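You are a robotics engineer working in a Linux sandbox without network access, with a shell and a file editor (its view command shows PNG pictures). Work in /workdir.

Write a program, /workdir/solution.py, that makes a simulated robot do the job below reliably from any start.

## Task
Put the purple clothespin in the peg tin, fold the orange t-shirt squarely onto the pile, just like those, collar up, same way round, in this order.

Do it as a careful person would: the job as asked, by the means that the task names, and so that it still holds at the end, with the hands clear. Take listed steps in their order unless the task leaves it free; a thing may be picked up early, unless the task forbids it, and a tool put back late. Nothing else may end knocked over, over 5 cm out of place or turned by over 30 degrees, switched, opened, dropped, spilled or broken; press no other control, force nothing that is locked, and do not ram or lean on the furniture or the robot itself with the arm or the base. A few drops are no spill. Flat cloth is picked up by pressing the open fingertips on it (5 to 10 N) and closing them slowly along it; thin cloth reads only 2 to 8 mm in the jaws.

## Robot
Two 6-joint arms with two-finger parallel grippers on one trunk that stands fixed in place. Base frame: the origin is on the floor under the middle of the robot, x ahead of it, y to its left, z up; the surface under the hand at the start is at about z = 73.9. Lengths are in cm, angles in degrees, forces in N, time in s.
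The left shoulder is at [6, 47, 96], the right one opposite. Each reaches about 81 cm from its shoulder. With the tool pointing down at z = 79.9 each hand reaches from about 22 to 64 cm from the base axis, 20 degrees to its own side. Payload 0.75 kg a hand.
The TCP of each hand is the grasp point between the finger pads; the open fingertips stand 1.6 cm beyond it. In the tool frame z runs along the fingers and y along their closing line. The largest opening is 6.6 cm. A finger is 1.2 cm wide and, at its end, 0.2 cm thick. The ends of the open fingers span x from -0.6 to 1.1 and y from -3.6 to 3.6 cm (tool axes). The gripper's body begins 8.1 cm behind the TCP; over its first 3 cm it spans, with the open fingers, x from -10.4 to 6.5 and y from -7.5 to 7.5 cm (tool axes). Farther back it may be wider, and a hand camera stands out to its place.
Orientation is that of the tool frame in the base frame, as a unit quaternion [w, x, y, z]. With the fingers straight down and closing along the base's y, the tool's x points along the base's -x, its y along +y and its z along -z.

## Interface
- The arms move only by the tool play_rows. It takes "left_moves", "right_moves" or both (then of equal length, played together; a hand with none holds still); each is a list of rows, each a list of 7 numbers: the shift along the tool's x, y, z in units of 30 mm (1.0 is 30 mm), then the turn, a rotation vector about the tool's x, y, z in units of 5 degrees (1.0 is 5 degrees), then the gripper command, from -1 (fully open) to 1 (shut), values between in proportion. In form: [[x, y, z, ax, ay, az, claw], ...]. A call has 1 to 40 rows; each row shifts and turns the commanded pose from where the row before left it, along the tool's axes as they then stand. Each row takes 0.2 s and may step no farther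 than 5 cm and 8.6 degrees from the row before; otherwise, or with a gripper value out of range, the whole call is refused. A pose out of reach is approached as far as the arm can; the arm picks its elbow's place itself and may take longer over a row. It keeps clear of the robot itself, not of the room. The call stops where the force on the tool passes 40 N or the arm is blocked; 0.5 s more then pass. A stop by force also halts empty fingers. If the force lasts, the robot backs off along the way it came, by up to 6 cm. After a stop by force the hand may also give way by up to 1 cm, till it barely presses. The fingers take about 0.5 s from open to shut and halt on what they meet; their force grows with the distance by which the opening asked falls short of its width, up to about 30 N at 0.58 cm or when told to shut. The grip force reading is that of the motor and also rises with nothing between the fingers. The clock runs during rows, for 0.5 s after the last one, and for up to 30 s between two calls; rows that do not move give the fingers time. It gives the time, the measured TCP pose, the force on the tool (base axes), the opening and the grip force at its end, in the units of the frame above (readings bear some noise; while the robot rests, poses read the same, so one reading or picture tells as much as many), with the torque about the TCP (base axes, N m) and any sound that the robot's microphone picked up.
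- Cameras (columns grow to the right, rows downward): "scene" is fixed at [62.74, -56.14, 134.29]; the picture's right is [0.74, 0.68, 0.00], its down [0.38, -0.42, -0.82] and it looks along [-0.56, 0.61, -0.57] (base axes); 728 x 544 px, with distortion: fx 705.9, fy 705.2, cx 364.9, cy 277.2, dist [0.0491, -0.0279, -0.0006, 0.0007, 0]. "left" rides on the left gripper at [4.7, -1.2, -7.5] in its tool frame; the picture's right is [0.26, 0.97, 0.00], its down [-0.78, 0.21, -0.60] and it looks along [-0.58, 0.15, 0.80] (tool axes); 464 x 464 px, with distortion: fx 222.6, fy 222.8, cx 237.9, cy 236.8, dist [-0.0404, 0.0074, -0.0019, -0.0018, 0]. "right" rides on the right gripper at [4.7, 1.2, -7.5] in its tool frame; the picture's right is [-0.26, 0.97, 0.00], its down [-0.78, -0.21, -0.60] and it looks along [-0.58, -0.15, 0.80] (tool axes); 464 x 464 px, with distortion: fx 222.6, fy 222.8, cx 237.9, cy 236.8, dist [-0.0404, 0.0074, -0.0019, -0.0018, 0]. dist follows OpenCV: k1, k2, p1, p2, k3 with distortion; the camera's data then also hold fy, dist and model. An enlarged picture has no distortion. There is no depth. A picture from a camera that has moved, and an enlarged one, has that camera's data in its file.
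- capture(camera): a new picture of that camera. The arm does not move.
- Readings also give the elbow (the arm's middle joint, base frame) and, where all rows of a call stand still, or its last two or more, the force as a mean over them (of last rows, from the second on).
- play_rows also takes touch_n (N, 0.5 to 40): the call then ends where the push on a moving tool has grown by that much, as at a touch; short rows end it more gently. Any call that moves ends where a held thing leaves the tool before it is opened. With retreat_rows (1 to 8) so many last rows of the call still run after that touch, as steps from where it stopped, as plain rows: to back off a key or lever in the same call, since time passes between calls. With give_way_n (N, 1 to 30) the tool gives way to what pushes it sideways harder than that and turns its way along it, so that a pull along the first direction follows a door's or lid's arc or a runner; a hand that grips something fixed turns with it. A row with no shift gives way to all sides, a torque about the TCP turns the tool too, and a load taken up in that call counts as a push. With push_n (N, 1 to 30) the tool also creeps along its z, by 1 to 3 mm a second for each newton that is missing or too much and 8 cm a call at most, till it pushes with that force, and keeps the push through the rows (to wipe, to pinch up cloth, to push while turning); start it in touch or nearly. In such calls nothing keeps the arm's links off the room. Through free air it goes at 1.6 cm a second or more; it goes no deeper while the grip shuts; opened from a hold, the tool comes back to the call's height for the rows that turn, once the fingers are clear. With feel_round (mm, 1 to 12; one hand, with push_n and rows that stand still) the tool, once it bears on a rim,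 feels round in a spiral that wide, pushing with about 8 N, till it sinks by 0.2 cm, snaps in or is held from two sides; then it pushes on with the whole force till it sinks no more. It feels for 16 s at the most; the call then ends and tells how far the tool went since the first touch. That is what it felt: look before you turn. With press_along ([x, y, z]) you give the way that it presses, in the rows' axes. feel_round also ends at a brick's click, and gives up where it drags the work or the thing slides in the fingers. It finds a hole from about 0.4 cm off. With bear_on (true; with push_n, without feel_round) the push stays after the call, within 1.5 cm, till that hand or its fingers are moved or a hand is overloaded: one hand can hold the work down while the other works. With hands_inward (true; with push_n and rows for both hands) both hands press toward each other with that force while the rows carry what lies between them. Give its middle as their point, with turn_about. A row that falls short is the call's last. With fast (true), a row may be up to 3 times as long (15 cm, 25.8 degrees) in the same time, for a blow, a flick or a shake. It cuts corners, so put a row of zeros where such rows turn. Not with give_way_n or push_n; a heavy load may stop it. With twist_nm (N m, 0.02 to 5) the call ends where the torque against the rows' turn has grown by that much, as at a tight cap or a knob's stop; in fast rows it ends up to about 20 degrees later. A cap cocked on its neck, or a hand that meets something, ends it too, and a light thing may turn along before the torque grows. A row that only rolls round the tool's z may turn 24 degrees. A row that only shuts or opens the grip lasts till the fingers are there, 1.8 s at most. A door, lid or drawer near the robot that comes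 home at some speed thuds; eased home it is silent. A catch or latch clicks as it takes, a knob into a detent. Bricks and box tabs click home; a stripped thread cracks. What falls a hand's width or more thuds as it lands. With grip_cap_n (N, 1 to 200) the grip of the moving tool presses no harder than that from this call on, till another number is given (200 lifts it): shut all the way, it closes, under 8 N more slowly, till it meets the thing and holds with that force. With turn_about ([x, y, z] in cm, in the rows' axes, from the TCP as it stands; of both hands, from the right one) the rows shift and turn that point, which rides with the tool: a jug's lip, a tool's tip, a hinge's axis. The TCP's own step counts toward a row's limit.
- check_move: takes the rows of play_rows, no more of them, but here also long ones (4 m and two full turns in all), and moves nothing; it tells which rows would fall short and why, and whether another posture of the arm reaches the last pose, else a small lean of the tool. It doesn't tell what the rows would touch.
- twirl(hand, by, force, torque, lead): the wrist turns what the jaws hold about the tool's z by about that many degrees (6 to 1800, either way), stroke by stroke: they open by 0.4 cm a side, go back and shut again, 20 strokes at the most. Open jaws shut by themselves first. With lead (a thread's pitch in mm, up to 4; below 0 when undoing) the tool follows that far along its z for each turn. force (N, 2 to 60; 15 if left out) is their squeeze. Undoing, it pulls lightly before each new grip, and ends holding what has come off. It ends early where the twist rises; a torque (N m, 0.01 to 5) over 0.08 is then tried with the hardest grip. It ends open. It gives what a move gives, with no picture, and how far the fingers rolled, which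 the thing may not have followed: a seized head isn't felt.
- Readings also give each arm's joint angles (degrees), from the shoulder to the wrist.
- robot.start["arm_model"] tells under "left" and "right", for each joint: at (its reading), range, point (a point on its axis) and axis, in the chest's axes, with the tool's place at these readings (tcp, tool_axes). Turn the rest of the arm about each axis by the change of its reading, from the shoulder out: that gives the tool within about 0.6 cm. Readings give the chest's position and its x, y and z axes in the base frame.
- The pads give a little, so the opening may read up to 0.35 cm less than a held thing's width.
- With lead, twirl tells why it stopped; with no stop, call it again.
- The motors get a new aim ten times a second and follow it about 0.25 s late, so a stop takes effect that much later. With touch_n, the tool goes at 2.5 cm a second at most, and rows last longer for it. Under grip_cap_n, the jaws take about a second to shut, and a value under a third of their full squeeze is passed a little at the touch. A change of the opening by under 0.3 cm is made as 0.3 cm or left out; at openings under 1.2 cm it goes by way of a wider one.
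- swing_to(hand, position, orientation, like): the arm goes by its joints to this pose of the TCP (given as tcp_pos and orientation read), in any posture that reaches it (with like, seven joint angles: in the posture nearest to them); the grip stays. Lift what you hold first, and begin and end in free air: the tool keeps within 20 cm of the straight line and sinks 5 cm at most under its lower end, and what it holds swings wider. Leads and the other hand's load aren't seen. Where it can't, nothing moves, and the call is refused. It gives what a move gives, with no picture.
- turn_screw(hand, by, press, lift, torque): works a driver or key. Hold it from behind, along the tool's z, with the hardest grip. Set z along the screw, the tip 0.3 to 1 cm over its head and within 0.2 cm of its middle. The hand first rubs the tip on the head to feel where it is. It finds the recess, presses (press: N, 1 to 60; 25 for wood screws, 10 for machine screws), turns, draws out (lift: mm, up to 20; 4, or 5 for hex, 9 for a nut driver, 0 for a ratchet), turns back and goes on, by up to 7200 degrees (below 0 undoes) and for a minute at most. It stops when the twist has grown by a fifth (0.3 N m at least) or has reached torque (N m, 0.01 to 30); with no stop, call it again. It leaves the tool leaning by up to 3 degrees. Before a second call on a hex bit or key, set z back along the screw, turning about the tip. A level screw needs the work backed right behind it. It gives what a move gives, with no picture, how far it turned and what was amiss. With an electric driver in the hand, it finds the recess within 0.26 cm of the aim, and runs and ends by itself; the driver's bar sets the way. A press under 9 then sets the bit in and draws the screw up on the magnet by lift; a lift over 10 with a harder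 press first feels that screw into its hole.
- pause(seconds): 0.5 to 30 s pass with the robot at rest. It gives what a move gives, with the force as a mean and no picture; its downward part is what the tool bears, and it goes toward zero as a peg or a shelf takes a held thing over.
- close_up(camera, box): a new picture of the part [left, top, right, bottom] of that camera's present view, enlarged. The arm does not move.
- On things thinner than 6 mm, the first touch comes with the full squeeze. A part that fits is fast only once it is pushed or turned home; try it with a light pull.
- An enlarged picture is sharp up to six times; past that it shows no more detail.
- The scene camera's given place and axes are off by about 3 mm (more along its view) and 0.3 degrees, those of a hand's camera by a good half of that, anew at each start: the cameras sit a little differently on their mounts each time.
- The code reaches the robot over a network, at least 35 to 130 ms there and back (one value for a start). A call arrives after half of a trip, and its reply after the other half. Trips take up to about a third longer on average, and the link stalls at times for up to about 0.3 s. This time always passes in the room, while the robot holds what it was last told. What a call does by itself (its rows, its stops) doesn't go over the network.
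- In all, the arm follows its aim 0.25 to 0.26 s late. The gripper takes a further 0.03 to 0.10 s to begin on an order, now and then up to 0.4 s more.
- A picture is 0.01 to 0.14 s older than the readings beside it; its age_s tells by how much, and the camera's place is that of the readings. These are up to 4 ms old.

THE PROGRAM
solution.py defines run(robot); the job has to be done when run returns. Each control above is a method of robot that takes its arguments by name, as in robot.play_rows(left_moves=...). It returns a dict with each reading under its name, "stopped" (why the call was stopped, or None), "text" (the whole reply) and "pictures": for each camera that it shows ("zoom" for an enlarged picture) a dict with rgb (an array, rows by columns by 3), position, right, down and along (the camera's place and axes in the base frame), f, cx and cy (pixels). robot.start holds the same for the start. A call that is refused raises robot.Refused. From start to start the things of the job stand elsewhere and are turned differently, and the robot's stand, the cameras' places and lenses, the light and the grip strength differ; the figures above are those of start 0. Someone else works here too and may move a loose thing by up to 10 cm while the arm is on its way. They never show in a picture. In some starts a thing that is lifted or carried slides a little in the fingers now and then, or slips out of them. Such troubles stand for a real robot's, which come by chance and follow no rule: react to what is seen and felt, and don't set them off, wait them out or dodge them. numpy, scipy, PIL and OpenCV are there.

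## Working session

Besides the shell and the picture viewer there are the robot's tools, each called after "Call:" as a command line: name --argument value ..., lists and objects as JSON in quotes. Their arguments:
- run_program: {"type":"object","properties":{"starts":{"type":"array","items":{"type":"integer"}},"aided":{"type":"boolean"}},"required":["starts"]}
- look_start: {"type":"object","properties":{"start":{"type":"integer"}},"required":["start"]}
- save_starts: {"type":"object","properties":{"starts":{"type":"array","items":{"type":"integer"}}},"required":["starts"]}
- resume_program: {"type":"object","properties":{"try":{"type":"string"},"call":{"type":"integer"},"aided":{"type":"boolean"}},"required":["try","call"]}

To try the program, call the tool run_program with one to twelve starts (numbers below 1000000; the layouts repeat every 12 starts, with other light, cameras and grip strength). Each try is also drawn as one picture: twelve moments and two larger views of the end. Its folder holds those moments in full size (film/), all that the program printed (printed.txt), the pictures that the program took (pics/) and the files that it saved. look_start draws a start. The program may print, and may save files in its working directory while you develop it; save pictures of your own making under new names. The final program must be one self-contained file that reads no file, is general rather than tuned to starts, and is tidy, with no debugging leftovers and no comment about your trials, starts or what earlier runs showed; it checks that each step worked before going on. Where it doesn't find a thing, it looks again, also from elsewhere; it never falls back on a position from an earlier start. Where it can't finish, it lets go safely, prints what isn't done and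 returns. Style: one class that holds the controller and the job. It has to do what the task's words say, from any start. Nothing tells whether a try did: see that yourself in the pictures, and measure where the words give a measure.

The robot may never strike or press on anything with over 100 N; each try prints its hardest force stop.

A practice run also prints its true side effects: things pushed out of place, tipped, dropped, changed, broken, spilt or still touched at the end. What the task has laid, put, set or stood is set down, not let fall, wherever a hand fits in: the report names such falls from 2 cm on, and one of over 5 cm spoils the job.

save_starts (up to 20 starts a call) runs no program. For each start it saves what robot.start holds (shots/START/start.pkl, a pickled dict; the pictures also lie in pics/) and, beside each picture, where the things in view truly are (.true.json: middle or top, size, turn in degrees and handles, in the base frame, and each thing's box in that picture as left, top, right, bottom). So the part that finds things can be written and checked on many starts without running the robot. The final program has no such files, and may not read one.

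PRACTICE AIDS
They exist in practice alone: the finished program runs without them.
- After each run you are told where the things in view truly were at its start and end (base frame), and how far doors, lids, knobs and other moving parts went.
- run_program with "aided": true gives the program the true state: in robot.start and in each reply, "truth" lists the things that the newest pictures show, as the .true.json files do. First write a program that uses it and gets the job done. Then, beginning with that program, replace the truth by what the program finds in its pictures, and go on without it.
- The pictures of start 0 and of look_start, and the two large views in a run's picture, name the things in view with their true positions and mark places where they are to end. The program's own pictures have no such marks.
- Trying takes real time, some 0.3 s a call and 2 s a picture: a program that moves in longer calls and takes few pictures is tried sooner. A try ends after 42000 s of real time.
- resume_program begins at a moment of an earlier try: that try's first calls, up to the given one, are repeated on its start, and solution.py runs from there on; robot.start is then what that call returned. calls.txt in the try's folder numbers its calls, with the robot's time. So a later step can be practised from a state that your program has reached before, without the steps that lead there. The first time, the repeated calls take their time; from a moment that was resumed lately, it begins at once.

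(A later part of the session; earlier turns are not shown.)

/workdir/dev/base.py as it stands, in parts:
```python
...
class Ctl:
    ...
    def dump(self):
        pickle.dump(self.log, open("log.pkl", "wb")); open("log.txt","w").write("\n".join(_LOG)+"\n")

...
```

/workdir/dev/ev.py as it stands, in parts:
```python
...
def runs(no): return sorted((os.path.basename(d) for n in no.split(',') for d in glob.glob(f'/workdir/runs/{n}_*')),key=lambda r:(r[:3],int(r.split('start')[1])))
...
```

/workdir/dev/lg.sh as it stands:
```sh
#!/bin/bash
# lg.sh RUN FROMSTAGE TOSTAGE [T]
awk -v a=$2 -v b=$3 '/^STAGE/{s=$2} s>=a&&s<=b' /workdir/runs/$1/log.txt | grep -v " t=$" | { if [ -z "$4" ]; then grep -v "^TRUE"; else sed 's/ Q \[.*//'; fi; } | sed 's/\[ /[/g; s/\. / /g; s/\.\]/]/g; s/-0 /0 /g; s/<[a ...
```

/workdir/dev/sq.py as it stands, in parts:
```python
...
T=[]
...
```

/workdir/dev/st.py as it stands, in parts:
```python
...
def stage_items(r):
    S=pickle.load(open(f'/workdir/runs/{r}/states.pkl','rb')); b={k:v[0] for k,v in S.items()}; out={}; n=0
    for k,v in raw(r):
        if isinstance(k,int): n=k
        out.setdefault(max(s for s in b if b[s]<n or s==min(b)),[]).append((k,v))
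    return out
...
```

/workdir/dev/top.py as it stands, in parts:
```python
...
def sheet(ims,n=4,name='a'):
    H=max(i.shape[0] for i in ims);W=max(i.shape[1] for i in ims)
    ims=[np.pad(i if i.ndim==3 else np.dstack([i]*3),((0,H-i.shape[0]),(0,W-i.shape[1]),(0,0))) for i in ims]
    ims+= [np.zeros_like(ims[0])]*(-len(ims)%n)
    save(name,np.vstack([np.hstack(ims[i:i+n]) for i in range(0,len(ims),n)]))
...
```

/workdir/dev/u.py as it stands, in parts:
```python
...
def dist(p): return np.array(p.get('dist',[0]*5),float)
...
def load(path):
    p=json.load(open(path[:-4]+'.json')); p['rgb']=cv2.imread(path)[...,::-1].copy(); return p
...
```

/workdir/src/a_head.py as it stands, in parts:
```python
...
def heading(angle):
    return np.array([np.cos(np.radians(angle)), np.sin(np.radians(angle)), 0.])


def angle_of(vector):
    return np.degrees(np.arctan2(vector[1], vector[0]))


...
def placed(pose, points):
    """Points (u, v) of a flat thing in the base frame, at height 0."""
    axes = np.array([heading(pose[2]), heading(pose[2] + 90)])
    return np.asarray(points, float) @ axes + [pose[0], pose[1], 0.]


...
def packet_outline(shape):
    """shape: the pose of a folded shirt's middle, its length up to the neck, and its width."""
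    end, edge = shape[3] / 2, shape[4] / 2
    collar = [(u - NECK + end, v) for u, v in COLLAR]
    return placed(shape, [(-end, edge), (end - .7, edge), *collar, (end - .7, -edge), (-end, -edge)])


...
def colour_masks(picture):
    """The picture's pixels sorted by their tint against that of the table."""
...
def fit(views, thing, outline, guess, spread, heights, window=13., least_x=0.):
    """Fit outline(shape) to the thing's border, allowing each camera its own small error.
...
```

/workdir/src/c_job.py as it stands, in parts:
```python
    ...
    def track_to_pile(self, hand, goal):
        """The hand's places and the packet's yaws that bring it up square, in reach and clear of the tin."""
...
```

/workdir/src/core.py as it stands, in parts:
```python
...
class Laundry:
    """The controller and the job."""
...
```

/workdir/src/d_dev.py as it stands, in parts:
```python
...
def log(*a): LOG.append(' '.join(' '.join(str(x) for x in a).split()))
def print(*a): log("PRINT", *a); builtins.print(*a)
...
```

View /workdir/pics/a.png

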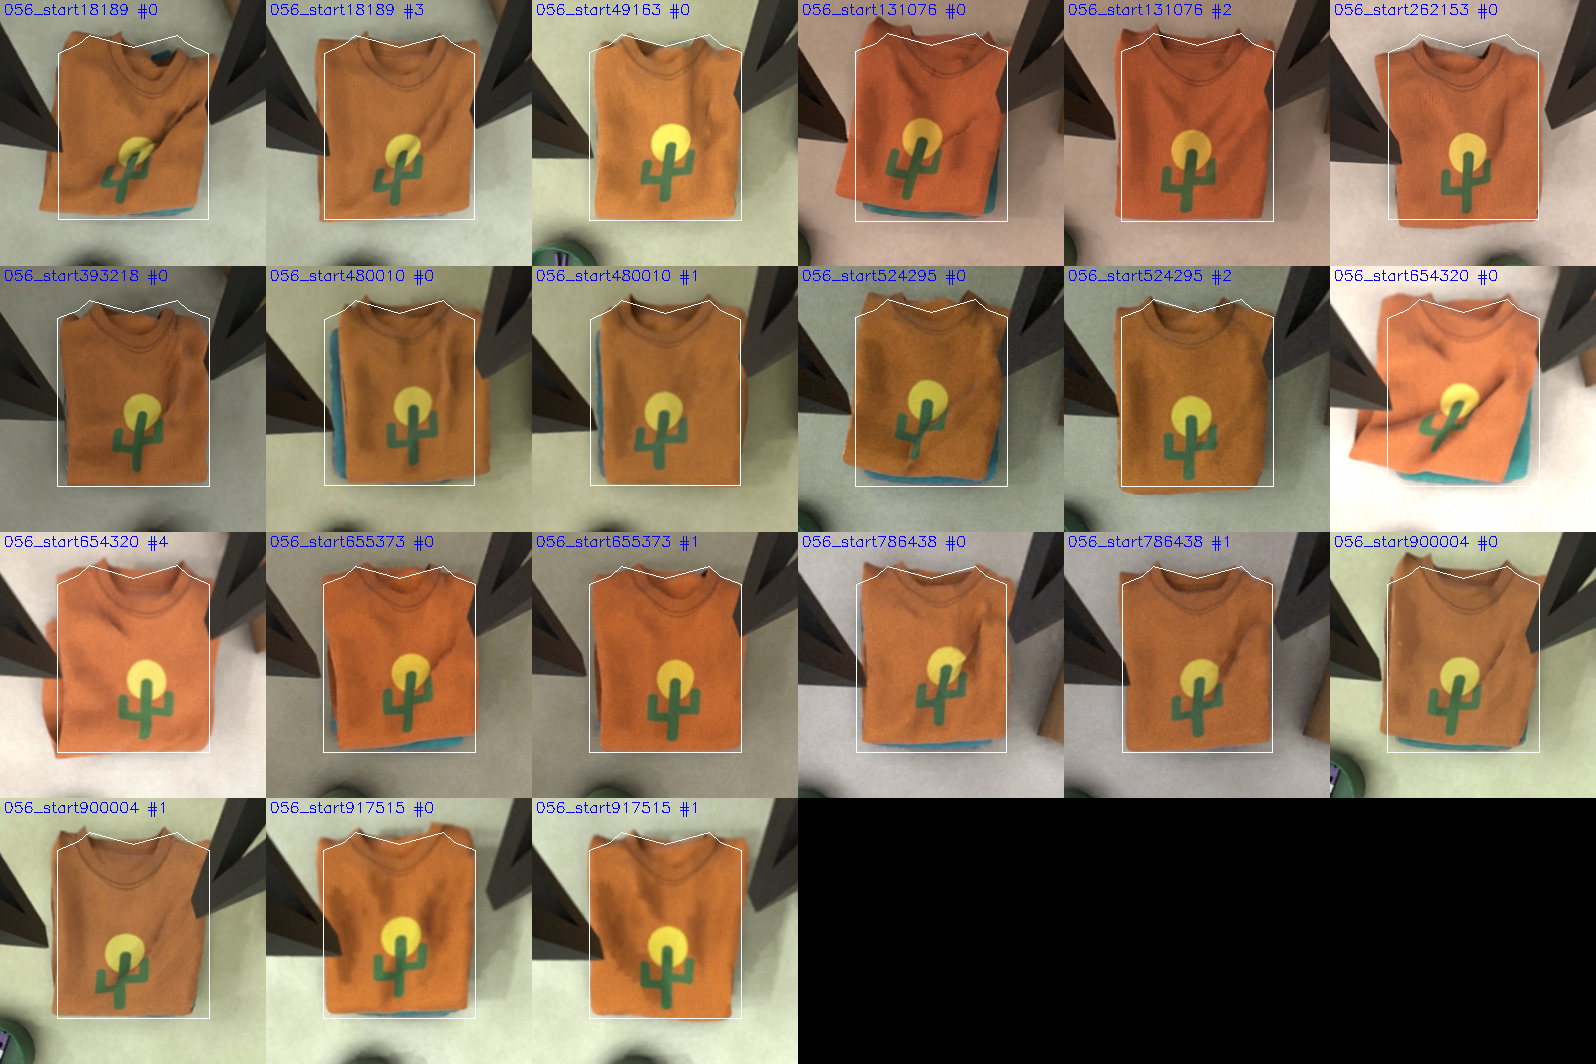

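```bash
cd /workdir/dev && ./lg.sh 056_start654320 4 6 T | cut -c1-250
```

```text
STAGE 4 turn_packet call 148 table 74.79 squint [4.9 2.8 1.4] [-3 -3.3 -0.7] w=892
149 look_down t=167.0 | r [51.7 -36.1 98.7] d=[-0.1 -0.1 -0.1] l=12 F=[-4 0 -2] g=6.58/0
151 look_down t=168.5 | r [52.7 -35.8 88.4] d=[0.5 0.3 0.6] l=12 F=[0 0 1] g=6.58/0
FIT pile [54.8 -36.4 -6.7 21 18.3] cov 0.99 out 0.00 guess [55.1 -36.3 -6 ]
153 approach t=171.0 | l [48.4 3.1 77.7] d=[0 0.8 0 ] l=10 F=[-4 4 1] g=5.95/0
LM [0.5 0 ]
155 pinch t=171.8 | l [48.7 2.7 76.1] d=[-0.2 0.4 -0.1] l=10 F=[-5 5 2] g=4.55/0
TRUE orange t-shirt mid [39.0, 2.6, 75.8] own [[33.5 -0.4 75.5] [31.7 6.2 75.9] [37.7 1.2 75.2] [33.2 6.7 76.5]] neck [26.5, 2.6, 74.8] top 77.9
156 settle t=172.6 | l [49 2.4 76.2] d=[0 0.5 -0.1] l=10 F=[-4 4 0] g=4.55/0
TRUE orange t-shirt mid [39.0, 2.6, 75.8] own [[33.5 -0.4 75.5] [31.7 6.2 75.9] [37.7 1.2 75.2] [33.2 6.7 76.6]] neck [26.5, 2.6, 74.8] top 77.9
157 press t=174.1 | l [49.2 2.2 75.8] d=[0.2 0.2 -0.4] l=11 F=[-2 3 7] g=4.58/1
TRUE orange t-shirt mid [39.1, 2.5, 75.8] own [[33.5 -0.4 75.5] [31.9 6.3 76 ] [37.8 1.2 75.1] [33.4 6.8 76.5]] neck [26.7, 2.8, 74.8] top 77.9
LM [-0.2 0.8]
159 pinch t=176.0 | l [49.3 2 75.7] d=[0.2 0 0.5] l=11 F=[-2 2 7] g=0.32/34
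TRUE orange t-shirt mid [40.5, 2.6, 75.8] own [[34.7 -0.2 75.5] [33.3 6.6 75.8] [39.1 1.3 75.1] [34.9 7 76.4]] neck [28.1, 3.3, 74.8] top 77.9
160 pinch t=177.4 | l [48.8 2.4 76.3] d=[-0.5 0.5 -1.8] l=9 F=[-1 1 -1] g=0.32/34
TRUE orange t-shirt mid [40.4, 2.7, 75.8] own [[34.7 -0.2 75.5] [33.2 6.6 75.8] [39.1 1.4 75.1] [34.7 7 76.5]] neck [28.1, 3.2, 74.8] top 77.9
161 tow_round t=186.0 | l [37.1 20.6 78.1] d=[2.2 10.9 0.3] l=1 F=[1 -1 -3] g=0.32/33
TRUE orange t-shirt mid [45.2, 17.7, 76.0] own [[51.8 17.4 75.5] [49.4 10.7 75.8] [47.2 18.3 75.1] [47.9 11.1 76.4]] neck [55.6, 10.8, 74.8] top 79.4
162 tow_round t=188.4 | l [34.9 10.4 78.5] d=[0.1 0.7 0.7] l=1 F=[-2 3 1] g=0.32/33
TRUE orange t-shirt mid [43.7, 13.3, 76.0] own [[49 17.2 75.5] [51.2 10.6 75.7] [44.8 15.1 75.1] [49.9 9.9 76.4]] neck [56.0, 14.5, 74.8] top 79.7
163 let_go t=190.8 | l [32.6 10 81.3] d=[-0.1 0.9 -1 ] l=2 F=[0 0 -1] g=2.03/0
TRUE orange t-shirt mid [43.6, 13.4, 75.9] own [[49 17.3 75.5] [51.2 10.6 75.8] [44.8 15.1 75.1] [49.9 9.9 76.4]] neck [56.0, 14.5, 74.8] top 78.5
164 rise t=191.5 | l [32.4 10.1 83.1] d=[-0.2 0.9 -0.7] l=2 F=[-1 0 -1] g=2.03/0
165 survey t=195.9 | l [36.7 19.3 99.4] d=[-0.3 0.3 -0.4] l=1 F=[0 0 -2] g=6.61/0 | r [37.3 -19.3 99.1] d=[0.3 -0.3 -0.7] l=1 F=[0 1 -2] g=6.58/0
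FIT shirt [44.3 13.4 7.5 22 19 ] cov 1.00 out 0.00 guess [43.6 12.8 15 ]
STAGE 5 stack_packet call 168 table 74.79 squint [4.9 2.8 1.4] [-3 -3.3 -0.7] w=1162
169 park t=198.1 | l [36.2 38 101.2] d=[0.2 0 0.4] l=0 F=[1 -1 0] g=6.61/0
170 look_down t=200.7 | r [41.4 12.7 96.9] d=[0.2 -0.4 0.2] l=38 F=[-4 -6 0] g=6.58/0
172 look_down t=202.3 | r [41.8 13 85.9] d=[0.5 -0.1 0.1] l=32 F=[-3 -5 0] g=6.58/0
FIT shirt [44.2 12.6 7.6 22 18.5] cov 0.65 out 0.00 guess [44.3 13.4 7.5]
174 approach t=204.2 | r [48.2 4.2 79.3] d=[0.6 0.2 0.9] l=43 F=[0 0 1] g=5.98/0
175 settle t=205.0 | r [47.6 3.9 78.4] d=[0.5 0.1 -0.7] l=42 F=[2 1 0] g=5.98/0
176 press t=206.6 | r [47.7 4 77.9] d=[0.6 0.2 -1.2] l=43 F=[0 0 1] g=5.98/0
177 press t=207.8 | r [47.7 4 77.1] d=[0.5 0.2 -0.3] l=43 F=[-2 -4 4] g=5.98/0
178 press t=208.9 | r [47.7 4 77.1] d=[0.6 0.2 0.4] l=43 F=[-2 -5 5] g=5.98/0
179 scoop t=210.9 | r [47.5 8.6 77 ] d=[1.1 -0.5 0.3] l=42 F=[-3 -6 3] g=5.98/0
TRUE orange t-shirt mid [43.6, 13.6, 75.9] own [[49 17.3 75.5] [51.3 10.9 75.9] [44.8 15.1 75.1] [49.9 10.3 76.9]] neck [56.0, 14.6, 74.8] top 78.3
180 scoop t=212.5 | r [46.9 8.5 75.9] d=[-0.2 1.2 0.8] l=43 F=[2 3 5] g=0.73/23
TRUE orange t-shirt mid [43.4, 13.5, 75.9] own [[48.9 17.3 75.5] [50.6 10.8 75.8] [44.7 15.2 75.1] [49.4 10 76.8]] neck [55.5, 13.7, 74.8] top 79.1
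181 carry t=221.0 | r [56.6 -37.4 83.8] d=[0.2 4.3 3.4] l=4 F=[2 0 -1] g=0.66/21
TRUE orange t-shirt mid [55.4, -31.9, 80.8] own [[61.6 -28.3 79.6] [61.1 -36.9 81.9] [57.1 -30.6 79.8] [60.3 -36.8 83.5]] neck [65.3, -35.5, 79.0] top 88.0
182 carry t=222.4 | r [56.9 -40.4 80.7] d=[0.4 1.2 0.3] l=4 F=[0 2 2] g=0.7/21
TRUE orange t-shirt mid [55.7, -34.3, 80.2] own [[62 -30.7 79.8] [61.5 -39.7 79.7] [57.5 -33 79.3] [60.5 -40.1 80.9]] neck [66.0, -37.7, 79.0] top 84.9
183 settle t=223.2 | r [56.5 -40.9 80.1] d=[0.5 1.9 0 ] l=5 F=[3 3 5] g=0.7/22
TRUE orange t-shirt mid [55.6, -34.5, 80.1] own [[62 -30.8 79.8] [61.3 -40 79.7] [57.5 -33.2 79.3] [60.3 -40.6 80.6]] neck [66.4, -38.1, 78.9] top 84.2
184 tow_onto_pile t=225.5 | r [55.4 -44.1 85.3] d=[-0.4 0.6 -1.8] l=5 F=[-1 0 -3] g=5.0/0
TRUE orange t-shirt mid [55.5, -34.6, 80.0] own [[62.1 -30.8 79.8] [61.3 -40.3 80.1] [57.6 -33.2 79.3] [60.1 -40.7 80.7]] neck [66.7, -38.6, 78.8] top 83.7
STAGE 6 square_up call 184 table 74.79 squint [4.9 2.8 1.4] [-3 -3.3 -0.7] w=1426
185 square_up t=233.7 | r [51.7 -41.9 85.1] d=[-0.4 0.3 -0.3] l=2 F=[0 0 -2] g=2.48/0
TRUE orange t-shirt mid [55.4, -34.6, 79.9] own [[62.1 -30.8 79.8] [61.2 -40.3 80 ] [57.6 -33.2 79.3] [60 -40.8 80.7]] neck [66.7, -38.7, 78.8] top 82.6
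186 rise t=234.5 | r [51.8 -41.8 88.5] d=[-0.3 0.3 -0.3] l=2 F=[-1 -1 -2] g=2.48/0
187 look_down t=235.8 | r [51.7 -36.1 90.7] d=[-0.1 0 1 ] l=13 F=[-4 -1 -1] g=6.61/0
189 look_down t=237.3 | r [51.9 -36 98 ] d=[0.1 0 -0.8] l=14 F=[0 -1 -2] g=6.61/0
FIT shirt [48.9 -22.5 66.7 -28.7 62.2 -47.3 44.1 -40.2] cov 0.94 out 0.00 guess [44.9 -26 65.1]
191 approach t=239.6 | r [48 -37.3 82.7] d=[0.5 0.2 1 ] l=2 F=[0 0 1] g=2.2/0
192 press t=241.1 | r [48 -37.3 81.3] d=[0.5 0.2 -1.2] l=2 F=[1 0 1] g=2.2/0
TRUE orange t-shirt mid [55.4, -34.6, 79.9] own [[62.1 -30.8 79.8] [61.2 -40.3 80 ] [57.6 -33.2 79.3] [60 -40.8 80.7]] neck [66.7, -38.7, 78.8] top 82.6
193 press t=242.3 | r [48 -37.4 80.5] d=[0.5 0.2 -0.3] l=2 F=[0 0 1] g=2.2/0
TRUE orange t-shirt mid [55.4, -34.6, 79.9] own [[62.1 -30.8 79.8] [61.2 -40.3 80 ] [57.6 -33.2 79.3] [60 -40.8 80.7]] neck [66.7, -38.7, 78.8] top 82.5
194 press t=243.5 | r [48.1 -37.4 79.9] d=[0.7 0.2 -0.1] l=2 F=[0 0 3] g=2.2/0
TRUE orange t-shirt mid [55.4, -34.6, 79.8] own [[62.1 -30.8 79.8] [61.2 -40.3 80 ] [57.6 -33.2 79.3] [60 -40.8 80.7]] neck [66.7, -38.7, 78.8] top 82.5
195 press t=244.6 | r [48.2 -37.4 79.8] d=[0.7 0.2 0.4] l=2 F=[-1 -1 6] g=2.2/0
TRUE orange t-shirt mid [55.4, -34.6, 79.8] own [[62.1 -30.8 79.8] [61.2 -40.3 80 ] [57.6 -33.2 79.3] [60 -40.8 80.7]] neck [66.7, -38.7, 78.8] top 82.5
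196 drag t=246.2 | r [47.9 -41.3 79.7] d=[0.6 1.7 0.4] l=2 F=[3 5 6] g=2.24/1
TRUE orange t-shirt mid [55.0, -35.8, 79.9] own [[61.4 -30.9 79.8] [61.3 -40.5 80 ] [57.2 -33.8 79.3] [60.2 -41.2 80.6]] neck [66.8, -38.6, 78.8] top 83.0
197 rise t=247.4 | r [47.1 -42.5 87.7] d=[-0.3 0.5 -1.1] l=2 F=[-1 0 -1] g=2.2/0
TRUE orange t-shirt mid [54.9, -35.8, 80.0] own [[61.4 -30.9 79.8] [61.3 -40.5 80 ] [57.2 -33.8 79.3] [60.2 -41.1 80.6]] neck [66.8, -38.6, 78.8] top 82.3
198 look_down t=248.7 | r [51.8 -36.1 90.5] d=[0 -0.1 0.7] l=13 F=[-4 0 0] g=6.61/0
200 look_down t=250.2 | r [51.9 -36.1 97.9] d=[0.1 0 -0.9] l=14 F=[-1 -1 -1] g=6.61/0
FIT shirt [46.3 -24.4 66.2 -28.3 62.8 -46.8 44.7 -43.8] cov 0.93 out 0.00 guess [44.9 -26 65.1]
202 approach t=252.4 | r [48.4 -40.6 82.4] d=[0.4 0.6 0.7] l=2 F=[-1 0 1] g=2.2/0
203 press t=254.0 | r [48.4 -40.7 80.9] d=[0.4 0.5 -1.3] l=1 F=[0 0 1] g=2.2/0
TRUE orange t-shirt mid [54.9, -35.8, 80.0] own [[61.4 -30.9 79.8] [61.3 -40.5 80 ] [57.2 -33.8 79.3] [60.2 -41.1 80.6]] neck [66.8, -38.6, 78.8] top 82.3
204 press t=255.1 | r [48.5 -40.6 80.2] d=[0.4 0.5 -0.2] l=2 F=[0 0 1] g=2.2/0
TRUE orange t-shirt mid [54.9, -35.8, 79.9] own [[61.4 -30.9 79.8] [61.3 -40.5 80 ] [57.2 -33.8 79.3] [60.2 -41.1 80.6]] neck [66.8, -38.6, 78.8] top 82.3
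205 press t=256.3 | r [48.6 -40.6 79.8] d=[0.5 0.5 0.1] l=2 F=[-1 0 6] g=2.2/0
TRUE orange t-shirt mid [54.9, -35.8, 79.9] own [[61.4 -30.9 79.8] [61.3 -40.5 80 ] [57.2 -33.8 79.3] [60.2 -41.1 80.6]] neck [66.8, -38.6, 78.8] top 82.3
206 drag t=257.3 | r [47.4 -41.5 79.6] d=[0.9 1.4 0.4] l=2 F=[6 3 5] g=2.2/0
TRUE orange t-shirt mid [54.7, -36.0, 79.9] own [[61.2 -30.9 79.8] [61.2 -40.6 80 ] [57 -33.9 79.3] [60 -41.3 80.6]] neck [66.7, -38.6, 78.8] top 82.7
207 rise t=258.4 | r [46.2 -42.5 87.6] d=[-0.2 0.4 -1.2] l=2 F=[0 1 0] g=2.2/0
TRUE orange t-shirt mid [54.7, -36.0, 79.9] own [[61.2 -30.9 79.8] [61.2 -40.6 80 ] [57 -33.9 79.3] [60.1 -41.3 80.7]] neck [66.7, -38.7, 78.9] top 82.3
208 look_down t=259.8 | r [51.7 -36.2 90.2] d=[0 -0.2 0.4] l=13 F=[-4 -1 -2] g=6.61/0
210 look_down t=261.4 | r [51.9 -36.2 98 ] d=[0.1 -0.2 -0.8] l=14 F=[0 0 -2] g=6.61/0
FIT shirt [45.9 -24.7 66.4 -28.4 62.9 -47.1 44.4 -43.8] cov 0.93 out 0.00 guess [44.9 -26 65.1]
212 approach t=263.6 | r [48.1 -40.6 82.6] d=[0.4 0.6 0.9] l=2 F=[0 0 2] g=2.2/0
213 press t=265.2 | r [48.1 -40.5 81.3] d=[0.5 0.6 -1.2] l=2 F=[0 1 1] g=2.2/0
214 press t=266.4 | r [48.2 -40.5 80.5] d=[0.5 0.6 -0.3] l=2 F=[1 0 1] g=2.2/0
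TRUE orange t-shirt mid [54.7, -36.0, 79.9] own [[61.2 -30.9 79.8] [61.2 -40.6 80 ] [57 -33.9 79.3] [60 -41.3 80.6]] neck [66.7, -38.7, 78.9] top 82.3
215 press t=267.5 | r [48.3 -40.5 79.8] d=[0.6 0.6 -0.1] l=2 F=[0 0 4] g=2.2/0
TRUE orange t-shirt mid [54.7, -36.0, 79.9] own [[61.2 -30.9 79.8] [61.2 -40.6 80 ] [57 -33.9 79.3] [60 -41.3 80.6]] neck [66.7, -38.7, 78.9] top 82.4
216 press t=268.7 | r [48.3 -40.5 79.8] d=[0.6 0.6 0.4] l=2 F=[0 0 5] g=2.2/0
217 drag t=269.6 | r [47.4 -41.1 79.6] d=[1 1.5 0.4] l=2 F=[5 3 6] g=2.2/0
TRUE orange t-shirt mid [54.4, -36.2, 79.9] own [[61 -31 79.8] [61.1 -40.7 80 ] [56.9 -34 79.3] [59.8 -41.4 80.6]] neck [66.6, -38.8, 78.9] top 82.6
218 rise t=270.8 | r [46.1 -42.1 87.6] d=[-0.3 0.5 -1.2] l=2 F=[0 0 -1] g=2.2/0
TRUE orange t-shirt mid [54.4, -36.2, 79.9] own [[61 -30.9 79.8] [61 -40.8 80 ] [56.9 -34 79.3] [59.8 -41.5 80.6]] neck [66.5, -38.9, 79.0] top 82.3
219 look_down t=272.2 | r [51.9 -36.2 90.2] d=[0.1 -0.1 0.4] l=13 F=[-4 -1 -1] g=6.58/0
221 look_down t=273.6 | r [51.9 -36.2 97.9] d=[0.1 -0.1 -0.9] l=14 F=[0 -1 -2] g=6.58/0
FIT shirt [45.5 -24.6 66.2 -28.6 62.9 -47.2 44.2 -44.1] cov 0.92 out 0.00 guess [44.9 -26 65.1]
223 approach t=275.8 | r [47.9 -40.8 82.6] d=[0.3 0.6 0.9] l=2 F=[1 2 1] g=2.2/0
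224 press t=277.4 | r [47.9 -40.8 81.2] d=[0.3 0.6 -1.2] l=2 F=[1 0 1] g=2.2/0
225 press t=278.6 | r [47.9 -40.8 80.5] d=[0.3 0.6 -0.2] l=2 F=[0 0 1] g=2.2/0
TRUE orange t-shirt mid [54.4, -36.2, 79.9] own [[61 -30.9 79.8] [61 -40.8 80 ] [56.9 -34 79.3] [59.8 -41.5 80.6]] neck [66.5, -38.9, 79.0] top 82.3
226 press t=279.7 | r [48 -40.8 79.8] d=[0.4 0.6 -0.2] l=2 F=[-1 0 4] g=2.2/0
TRUE orange t-shirt mid [54.4, -36.2, 79.9] own [[61 -30.9 79.8] [61 -40.8 80 ] [56.9 -34 79.3] [59.8 -41.5 80.6]] neck [66.5, -38.9, 79.0] top 82.4
227 press t=280.9 | r [48 -40.8 79.7] d=[0.5 0.6 0.4] l=2 F=[-1 -1 6] g=2.2/0
TRUE orange t-shirt mid [54.4, -36.2, 79.9] own [[60.9 -30.9 79.8] [61 -40.8 80 ] [56.9 -34 79.3] [59.8 -41.5 80.6]] neck [66.5, -38.9, 79.0] top 82.4
228 drag t=281.9 | r [46.8 -41.4 79.7] d=[0.8 1.3 0.5] l=2 F=[6 2 5] g=2.2/0
TRUE orange t-shirt mid [53.8, -36.5, 79.9] own [[60.4 -31.2 79.7] [60.6 -41.1 80 ] [56.3 -34.3 79.3] [59.2 -41.8 80.6]] neck [66.0, -39.2, 79.0] top 82.5
229 rise t=283.0 | r [45.6 -42 87.4] d=[-0.5 0.7 -1.4] l=2 F=[0 1 -2] g=2.2/0
TRUE orange t-shirt mid [53.9, -36.4, 79.9] own [[60.4 -31.2 79.7] [60.6 -41.1 80 ] [56.4 -34.3 79.3] [59.3 -41.8 80.6]] neck [66.0, -39.2, 79.0] top 82.4
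230 look_down t=284.4 | r [51.7 -36 90.4] d=[-0.1 0 0.6] l=13 F=[-3 -1 -1] g=6.61/0
232 look_down t=285.9 | r [51.8 -36.1 97.9] d=[0 0 -0.9] l=14 F=[0 0 -2] g=6.61/0
FIT shirt [45.1 -24.3 65.9 -29 62.4 -47.8 43.7 -44.2] cov 0.87 out 0.00 guess [44.9 -26 65.1]
```

View /workdir/runs/056_start654320/film.png

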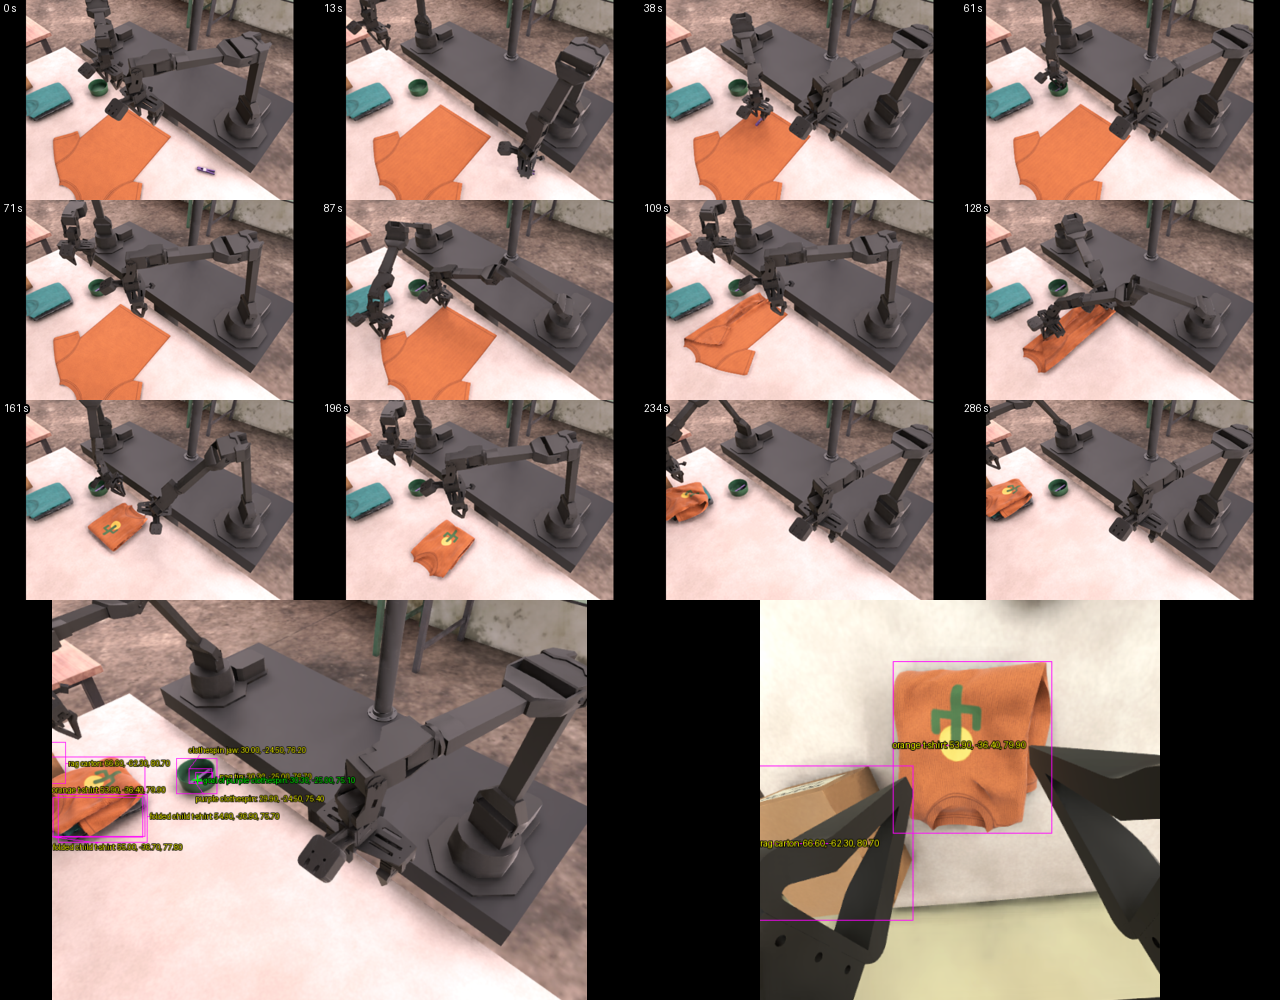

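```bash
cd /workdir/dev && cat st.py | head -30 && cat > x38.py <<'EOF'
from st import *
from scipy.spatial.transform import Rotation as R
A=[]
for r in runs(sys.argv[1]):
    S=pickle.load(open(f'/workdir/runs/{r}/states.pkl','rb'))
    if 6 not in S or 5 not in S: continue
    s6=pickle.loads(S[6][1]); pile=s6['pile']; sq=s6['squint']['right']; I=stage_items(r)
    L={int(l.split()[0]):l.split()[1] for l in open(f'/workdir/runs/{r}/log.txt') if l[0].isdigit()}
    pk=[v for k,v in I[5] if k=='fit'][-1]['res'][0]
    def tipof(v):
        w,x,y,z=v['right_orientation']; T=R.from_quat([x,y,z,w]); return np.array(v['right_tcp_pos'])+1.6*T.apply([0,0,1])
    sc=[v for k,v in I[5] if isinstance(k,int) and L[k].startswith('scoop')][-1]
    en=[v for k,v in I[5] if isinstance(k,int) and L[k].startswith(('carry','settle<tow'))][-1]
    job=core.Laundry.__new__(core.Laundry); job.__dict__.update(s6); job.reading=sc; job.packet=pk
    off=tipof(sc)-core.placed(pk,(0,0)); off=np.array([off@core.heading(pk[2]),off@core.heading(pk[2]+90)])
    goal=core.placed(pile,off+[.2,-.6]); trk=job.track_to_pile('right',goal)
    crab=pile[2]-core.angle_of(trk[-1][0]-trk[-2][0]); straight=np.linalg.norm(trk[15][0]-goal)
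    side=[(p-goal)@core.heading(pile[2]) for p,_ in trk]; dist=[(p-goal)@core.heading(pile[2]+90) for p,_ in trk]
    s25=np.interp(25,dist[::-1],side[::-1])
    f=[v for k,v in I[6] if k=='fit' and v['thing']=='shirt'][0]
    if len(f['res'][0])!=8:
        wanted=core.packet_outline(pile)[[0,1,-2,-1]]-.5*core.heading(pile[2]); V=[dec(v) for v in f['views']]; V=[{**v,**core.colour_masks(v)} for v in V]
        q=core.fit(V,'shirt',core.skewed_outline,wanted[:,:2].ravel(),[3]*8,s6['table']+4.1+core.PACKET_EDGE)[0]
    else: q=f['res'][0]
    M=np.array([core.heading(pile[2]),core.heading(pile[2]+90)])[:,:2]; C=(q.reshape(4,2)-pile[:2])@M.T
    e=tipof(en)-goal
    row=dict(run=r,lay=int(r[9:])%12,skew=(C[0,1]+C[3,1]-C[1,1]-C[2,1])/2,shear=(C[0,0]+C[1,0]-C[2,0]-C[3,0])/2,lagv=C[:,1].mean(),lagu=C[:,0].mean(),crab=crab,straight=straight,s25=s25,dyaw=pile[2]-pk[2],offu=off[0],offv=off[1],L=pk[3],W=pk[4],sx=sq[0],sy=sq[1],sz=sq[2],gap=sc['right_finger_gap'],ev=e@core.heading(pile[2]+90),ez=e[2]-s6['table'],Fz=en['right_force'][2],
       feel=[tipof(v)[2] for k,v in I[5] if isinstance(k,int) and L[k].startswith('press')][-1]-s6['table'])
    A.append(row)
pickle.dump(A,open('land.pkl','wb'))
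K=list(A[0])[1:]; print(' '*11,*[f'{k:>6}' for k in K])
for a in sorted(A,key=lambda a:a['lay']): print(f"{a['run'][:3]} {a['run'][9:]:>7}",*[f'{a[k]:6.1f}' for k in K])
EOF
python3 x38.py 045,051,055,056
```

```text
"""st.py RUNNO STAGES : last fit of each stage, + truth of sleeve/hem corners in the neck's frame"""
from ev import *
def stage_items(r):
    S=pickle.load(open(f'/workdir/runs/{r}/states.pkl','rb')); b={k:v[0] for k,v in S.items()}; out={}; n=0
    for k,v in raw(r):
        if isinstance(k,int): n=k
        out.setdefault(max(s for s in b if b[s]<n or s==min(b)),[]).append((k,v))
    return out
if __name__=='__main__':
    T=[]; stages=list(map(int,sys.argv[2].split(',')))
    for r in runs(sys.argv[1]):
        I=stage_items(r); line=r[9:]
        for s in range(2,7):
            if s not in I: continue
            F=[v for k,v in I[s] if k=='fit']; R=[tr(v,'orange') for k,v in I[s] if isinstance(k,int) and tr(v,'orange')]
            if not F: continue
            x=F[-1]['res'][0]
            if s in stages: T.append(tile(F[-1],f'{r[9:]} s{s}',px=266 if len(stages)>1 else 400))
            if s==2: line+=f' yaw {x[2]:.0f} w {x[4:6]} {x[7:9]}'
            if s==3: line+=f' size {x[3:5]}'
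            if R and s!=4:
                d=np.array(R[-1]['own_corners'])-R[-1]['neck']; L=np.c_[d@core.heading(x[2]),d@core.heading(x[2]+90)]
                line+=f' |{s} '+' '.join(f'{a:.0f},{b:.0f}' for a,b in L)
        print(line)
    sheet(T,6 if len(stages)>1 else 4)
               lay   skew  shear   lagv   lagu   crab straight    s25   dyaw   offu   offv      L      W     sx     sy     sz    gap     ev     ez     Fz   feel
045    2400    0.0    3.9    2.0    0.9    0.4   97.0   12.0    3.5   12.4    1.5   -4.0   19.8   17.0    2.1   -2.8   -3.2    0.9    0.9    5.8    8.0    1.9
055  700008    0.0    3.4    2.8    0.9    0.3   97.0   12.0    3.2    4.8    1.4   -3.6   20.3   17.1    2.1   -2.6   -3.5    0.9    0.6    5.5    7.3    1.8
056  131076    0.0    3.2    2.2    0.6    0.3   97.0   12.0    3.3   12.1    1.6   -4.2   20.2   17.3    2.0   -2.6   -3.0    1.0    0.6    5.4    6.6    1.9
045    2401    1.0   -1.2    0.1   -0.1   -0.7   85.0   12.0    1.0  -39.5    1.7   -3.9   21.1   17.8   -2.4    1.3   -1.4    1.0    0.3    5.7    2.5    2.4
051  371005    1.0    0.1   -0.3   -0.5   -0.6   85.0   12.0    0.8  -28.3    2.0   -4.7   21.6   18.6   -2.8    1.2   -0.8    0.9    0.3    5.7    1.7    2.3
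055  123457    1.0   -0.9   -0.1   -0.7   -0.5   85.0   12.0    0.8  -32.9    1.9   -4.9   21.1   18.7   -2.6    1.1   -1.2    0.8    0.3    5.7    1.4    2.4
056  262153    1.0   -1.2   -0.2   -0.4   -1.3   85.0   12.0    1.0  -35.4    1.0   -4.4   19.5   17.8   -2.6    1.3   -1.6    0.9    0.2    5.5    2.0    2.4
045    2402    2.0   -0.1   -0.0   -0.1   -0.5   85.0   12.0    3.2  -42.5    1.5   -4.3   20.2   17.9   -1.1   -1.9    0.2    0.9    0.3    5.8    1.9    2.1
051   48002    2.0   -0.5   -0.3    0.1   -0.8   85.0   12.0    3.2  -45.0    1.3   -3.8   20.1   16.8   -1.0   -1.9    0.5    0.8    0.3    5.8    1.2    2.1
055  812342    2.0    0.3    0.2   -0.1   -0.9   85.0   12.0    3.0  -42.5    1.4   -4.2   19.8   17.6   -1.1   -1.7    0.1    0.9    0.3    5.7    2.0    2.1
056  393218    2.0   -0.2    0.4   -0.4   -0.9   85.0   12.0    3.3  -40.1    1.5   -3.8   20.1   17.0   -1.2   -2.2    0.6    0.9    0.5    5.8    2.3    2.1
045    2403    3.0   -1.5   -1.1   -0.2    0.3   89.0   12.0   -0.7    5.1    1.9   -4.2   21.5   17.5    0.8   -3.1   -0.1    1.2    0.5    5.7    5.6    1.8
051  593007    3.0    1.7    1.5    0.6    0.2   93.0   12.0    1.4    3.5    1.4   -4.1   19.6   17.7    1.0   -3.4    1.3    0.8    0.8    5.3    5.5    1.8
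055   55503    3.0    3.3    2.3    0.9   -0.3   89.0   12.0   -0.7    9.6    1.5   -4.4   20.1   17.8    0.7   -3.3    0.5    0.8    0.4    5.5    2.9    1.9
056  524295    3.0    2.1    0.8    0.6    0.4   89.0   12.0   -0.5    4.1    2.2   -4.2   21.7   17.6    1.1   -2.9   -0.0    0.8    0.7    5.5    5.6    1.8
045    2404    4.0    5.2    3.2    1.0    0.6   97.0   12.0    3.6   12.3    2.1   -4.5   20.3   18.2    2.1   -1.4   -2.1    0.8    0.6    5.5    5.1    1.9
051   61204    4.0    4.8    3.5    1.0    0.3   97.0   12.0    3.7    5.2    1.6   -4.4   20.0   18.2    2.1   -1.4   -2.8    0.8    0.3    5.7    3.1    1.8
055  900004    4.0    4.3    2.5    0.0    0.6   97.0   12.0    3.7   10.3    2.0   -4.3   20.4   17.7    2.0   -1.7   -2.9    1.0    0.7    5.4    4.7    1.8
056  900004    4.0    1.6    1.4    0.3    0.1   97.0   12.0    3.7    4.7    1.5   -4.1   20.1   17.0    2.3   -1.7   -3.0    1.0    0.7    5.7    4.5    1.8
045    2405    5.0   -1.0   -1.1   -0.4   -0.9   85.0   12.0   -0.5   -5.5    1.1   -4.4   19.7   17.9    0.9   -1.3    1.3    0.7    0.3    5.5    0.4    1.8
051    2405    5.0   -1.2   -0.6   -0.2   -1.1   85.0   12.0   -0.9   -7.4    1.1   -4.3   19.6   17.6    0.8   -1.4    1.6    0.9    0.5    5.5    1.9    1.9
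055  333329    5.0   -2.6   -2.2   -0.3   -0.4   85.0   12.0   -0.2   -9.8    2.2   -3.6   21.6   17.2    0.7   -1.5    0.6    1.0    1.0    5.4    6.5    1.9
056  655373    5.0   -1.2   -1.1   -0.5    0.2   85.0   12.0    0.3  -10.4    1.8   -4.1   21.1   17.6    0.7   -1.2    0.1    0.9    0.8    5.1    4.9    1.9
045    2406    6.0    0.4    0.8   -0.6   -0.1   89.0   12.0   -1.9    4.3    1.9   -4.1   20.7   17.9   -4.5   -2.3    0.9    1.0    0.2    5.5    1.5    2.5
051    1206    6.0   -0.2    0.4    0.2   -0.3   89.0   12.0   -1.9   15.8    2.3   -4.3   21.4   17.9   -3.7   -1.5    1.2    1.0    0.4    5.5    3.5    2.4
055   77778    6.0    0.3    0.5   -0.6   -0.1   89.0   12.0   -1.9   16.4    2.4   -4.0   20.8   17.0   -4.6   -2.5    1.5    1.0    0.3    5.6    1.8    2.4
056  786438    6.0    0.5    0.2   -0.6    0.1   89.0   12.0   -2.0   12.2    2.2   -4.6   20.9   17.6   -4.0   -2.1    1.6    1.0    0.1    5.5    0.8    2.4
045    2407    7.0    0.1   -0.3   -0.4   -0.6   85.0   12.0   -1.2  -15.6    1.6   -3.8   20.8   17.2   -4.5   -1.4    1.9    0.9    0.4    5.5    2.0    2.4
055  240007    7.0    2.0    0.3    0.8    0.4   85.0   12.0   -1.2  -10.0    1.6   -4.2   20.6   17.6   -3.9   -1.3    1.9    0.9    0.3    5.6    1.4    2.4
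056  917515    7.0    0.2   -1.0    0.2    0.0   85.0   12.0   -1.2  -12.4    1.7   -4.5   20.3   17.8   -3.6   -1.2    1.9    0.7    0.1    5.7    1.2    2.4
045    2408    8.0   -1.4   -0.7    0.7   -0.8   85.0   12.0    1.0  -22.6    1.2   -4.0   19.7   17.4   -2.7   -3.0   -0.5    1.0    0.9    5.4    6.7    2.5
051   15608    8.0   -0.9   -0.5    1.3   -0.6   85.0   12.0    1.1  -24.0    1.2   -3.5   20.0   16.8   -3.2   -3.3   -0.7    0.8    0.5    5.7    3.5    2.5
056  654320    8.0    4.5    2.5    1.8    0.5   85.0   12.0    0.5  -14.3    2.1   -4.4   22.0   18.5   -3.0   -3.3   -0.7    0.7    0.8    5.3    5.3    2.4
045    2409    9.0    2.8    1.3   -0.2   -0.6   85.0   12.0    0.4  -13.1    2.2   -4.9   21.6   19.4   -0.5    2.8   -3.3    0.9    0.1    5.6    1.2    2.1
051  270009    9.0    2.1    1.2   -0.3   -0.8   85.0   12.0    0.3  -14.2    2.0   -4.8   21.2   19.8   -0.1    2.5   -3.2    0.9    0.7    5.4    3.7    2.1
055   18189    9.0   -1.4   -0.7   -1.6   -1.8   85.0   12.0    0.1  -21.4    1.0   -4.4   21.1   18.0   -0.3    2.5   -3.7    1.0    0.4    6.0    4.5    2.4
056   18189    9.0    3.0    2.4    0.3   -0.6   85.0   12.0    0.4  -16.8    1.1   -5.1   19.4   19.2    0.1    2.4   -3.8    0.8    0.4    5.4    2.4    2.0
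045    2410   10.0   -1.5   -0.9   -1.3   -0.6   85.0   12.0   -2.3   -0.7    2.2   -4.0   20.7   17.1   -6.1    0.2    3.8    0.9    0.4    5.7    0.4    2.8
051   39610   10.0   -0.6   -1.2   -0.9   -0.3   85.0   12.0   -1.7    1.9    1.6   -3.8   21.0   17.5   -4.8    0.6    5.0    0.9    0.8    5.8    3.4    2.8
056  480010   10.0   -0.9   -0.3   -1.7   -0.2   85.0   12.0   -2.4   -1.7    2.2   -4.4   20.9   17.3   -6.0   -0.2    4.1    1.0    0.3    5.5    1.4    2.8
051    2411   11.0   -4.0   -2.1   -1.1   -0.1   85.0   12.0   -2.0  -10.8    2.1   -3.5   21.2   16.9   -0.9   -1.5    1.7    1.0    0.3    5.7    4.1    2.0
055  999995   11.0   -5.0   -3.2   -1.0    0.2   89.0   12.0    0.2   -5.8    2.0   -3.8   21.4   16.9   -1.0   -1.3    3.3    1.1    0.4    5.6    2.8    2.0
056   49163   11.0    0.5    0.2   -0.3   -0.7   89.0   12.0    0.3   -4.8    1.2   -4.0   19.9   17.1   -0.4   -1.3    2.8    0.9    0.4    5.6    2.8    2.1
```

```bash
cd /workdir/dev && cat > x39.py <<'EOF'
import pickle,numpy as np,itertools
A=pickle.load(open('land.pkl','rb'))
for a in A: a['crab']-=90; a['depth']=a['W']/2+a['offv']
F=['crab','s25','dyaw','offu','offv','L','W','sx','sy','sz','gap','depth']
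for tgt in('skew','lagv','lagu'):
    y=np.array([a[tgt] for a in A]); lay=np.array([a['lay'] for a in A]); print(tgt,'mean %.2f sd %.2f'%(y.mean(),y.std()))
    for n in (1,2,3):
        res=[]
        for c in itertools.combinations(F,n):
            X=np.array([[a[k] for k in c]+[1] for a in A]); e=[]
            for l in set(lay): m=lay==l; e+=list(y[m]-X[m]@np.linalg.lstsq(X[~m],y[~m],rcond=None)[0])
            res.append((np.sqrt(np.mean(np.square(e))),c,np.linalg.lstsq(X,y,rcond=None)[0]))
        for r in sorted(res,key=lambda r:r[0])[:3]: print('  cv %.2f'%r[0],r[1],r[2].round(2))
EOF
python3 x39.py
```

```text
skew mean 0.53 sd 2.30
  cv 1.94 ('crab',) [0.32 1.18]
  cv 2.11 ('sz',) [-0.56  0.5 ]
  cv 2.30 ('s25',) [0.55 0.23]
  cv 1.58 ('crab', 'W') [  0.36   1.69 -28.58]
  cv 1.62 ('crab', 'gap') [  0.36 -11.38  11.57]
  cv 1.69 ('crab', 'offv') [  0.34  -2.76 -10.35]
  cv 1.39 ('crab', 'W', 'gap') [  0.38   1.28  -8.58 -13.48]
  cv 1.50 ('crab', 'offv', 'gap') [ 0.36 -1.97 -8.95  1.1 ]
  cv 1.52 ('s25', 'dyaw', 'W') [  0.71   0.07   1.53 -26.28]
lagv mean -0.05 sd 0.76
  cv 0.74 ('s25',) [ 0.19 -0.16]
  cv 0.74 ('crab',) [0.08 0.1 ]
  cv 0.76 ('gap',) [-3.21  2.86]
  cv 0.54 ('sy', 'sz') [-0.28 -0.19 -0.39]
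  cv 0.61 ('W', 'sy') [  0.71  -0.39 -13.04]
  cv 0.65 ('crab', 'gap') [ 0.09 -3.86  3.62]
  cv 0.45 ('sy', 'sz', 'gap') [-0.28 -0.18 -2.95  2.29]
  cv 0.51 ('W', 'sy', 'sz') [ 0.45 -0.37 -0.15 -8.48]
  cv 0.54 ('s25', 'W', 'sy') [  0.15   0.65  -0.35 -11.98]
lagu mean -0.28 sd 0.55
  cv 0.44 ('crab',) [ 0.08 -0.12]
  cv 0.46 ('dyaw',) [ 0.02 -0.1 ]
  cv 0.50 ('sy',) [-0.17 -0.48]
  cv 0.37 ('crab', 'offu') [ 0.08  0.63 -1.2 ]
  cv 0.40 ('crab', 'L') [ 0.09  0.31 -6.52]
  cv 0.41 ('crab', 'dyaw') [ 0.05  0.01 -0.07]
  cv 0.33 ('crab', 'offu', 'sy') [ 0.06  0.64 -0.1  -1.36]
  cv 0.36 ('crab', 'L', 'sy') [ 0.08  0.34 -0.12 -7.27]
  cv 0.36 ('crab', 'offu', 'gap') [ 0.08  0.73 -1.27 -0.21]
```

```bash
cd /workdir/dev && cat > x40.py <<'EOF'
from st import *
r=sys.argv[1]; I=stage_items(r); T=[]
for s in (4,5,6):
    for k,v in I.get(s,[]):
        if k=='fit' and v['thing']=='shirt': T.append(dec(v['views'][0])['rgb'].copy())
sheet([cv2.resize(t,(400,400)) for t in T],4)
EOF
python3 x40.py 056_start654320; python3 sq.py 056 | grep 654320; python3 x40.py 056_start654320
```

```text
 654320 fit -7.5,13.1 11.0,9.1 8.6,-9.9 -10.1,-5.0 | neck [11.9 -0.4] top 3.8 Q -7.8,13.1 11.6,9.9 9.9,-8.7 -10.6,-4.7
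 654320 fit -9.8,10.9 10.4,9.4 9.2,-9.4 -9.1,-8.5 | neck [11.9 -0.2] top 3.5 Q -10.5,10.1 10.8,10.0 10.5,-8.7 -10.0,-7.7
 654320 fit -10.2,10.6 10.6,9.3 9.3,-9.7 -9.5,-8.6 | neck [11.9 -0.4] top 3.5 Q -10.9,9.6 10.6,9.9 10.5,-8.7 -10.4,-7.9
 654320 fit -10.6,10.6 10.4,9.1 9.3,-9.8 -9.6,-8.9 | neck [11.7 -0.6] top 3.5 Q -11.2,9.2 10.4,9.6 10.6,-9.0 -10.6,-8.2
 654320 fit -11.0,10.9 10.2,8.7 8.9,-10.4 -10.1,-9.0 | neck [11.2 -0.9] top 3.6 Q -11.8,9.0 9.9,9.2 10.0,-9.5 -10.9,-8.6
```

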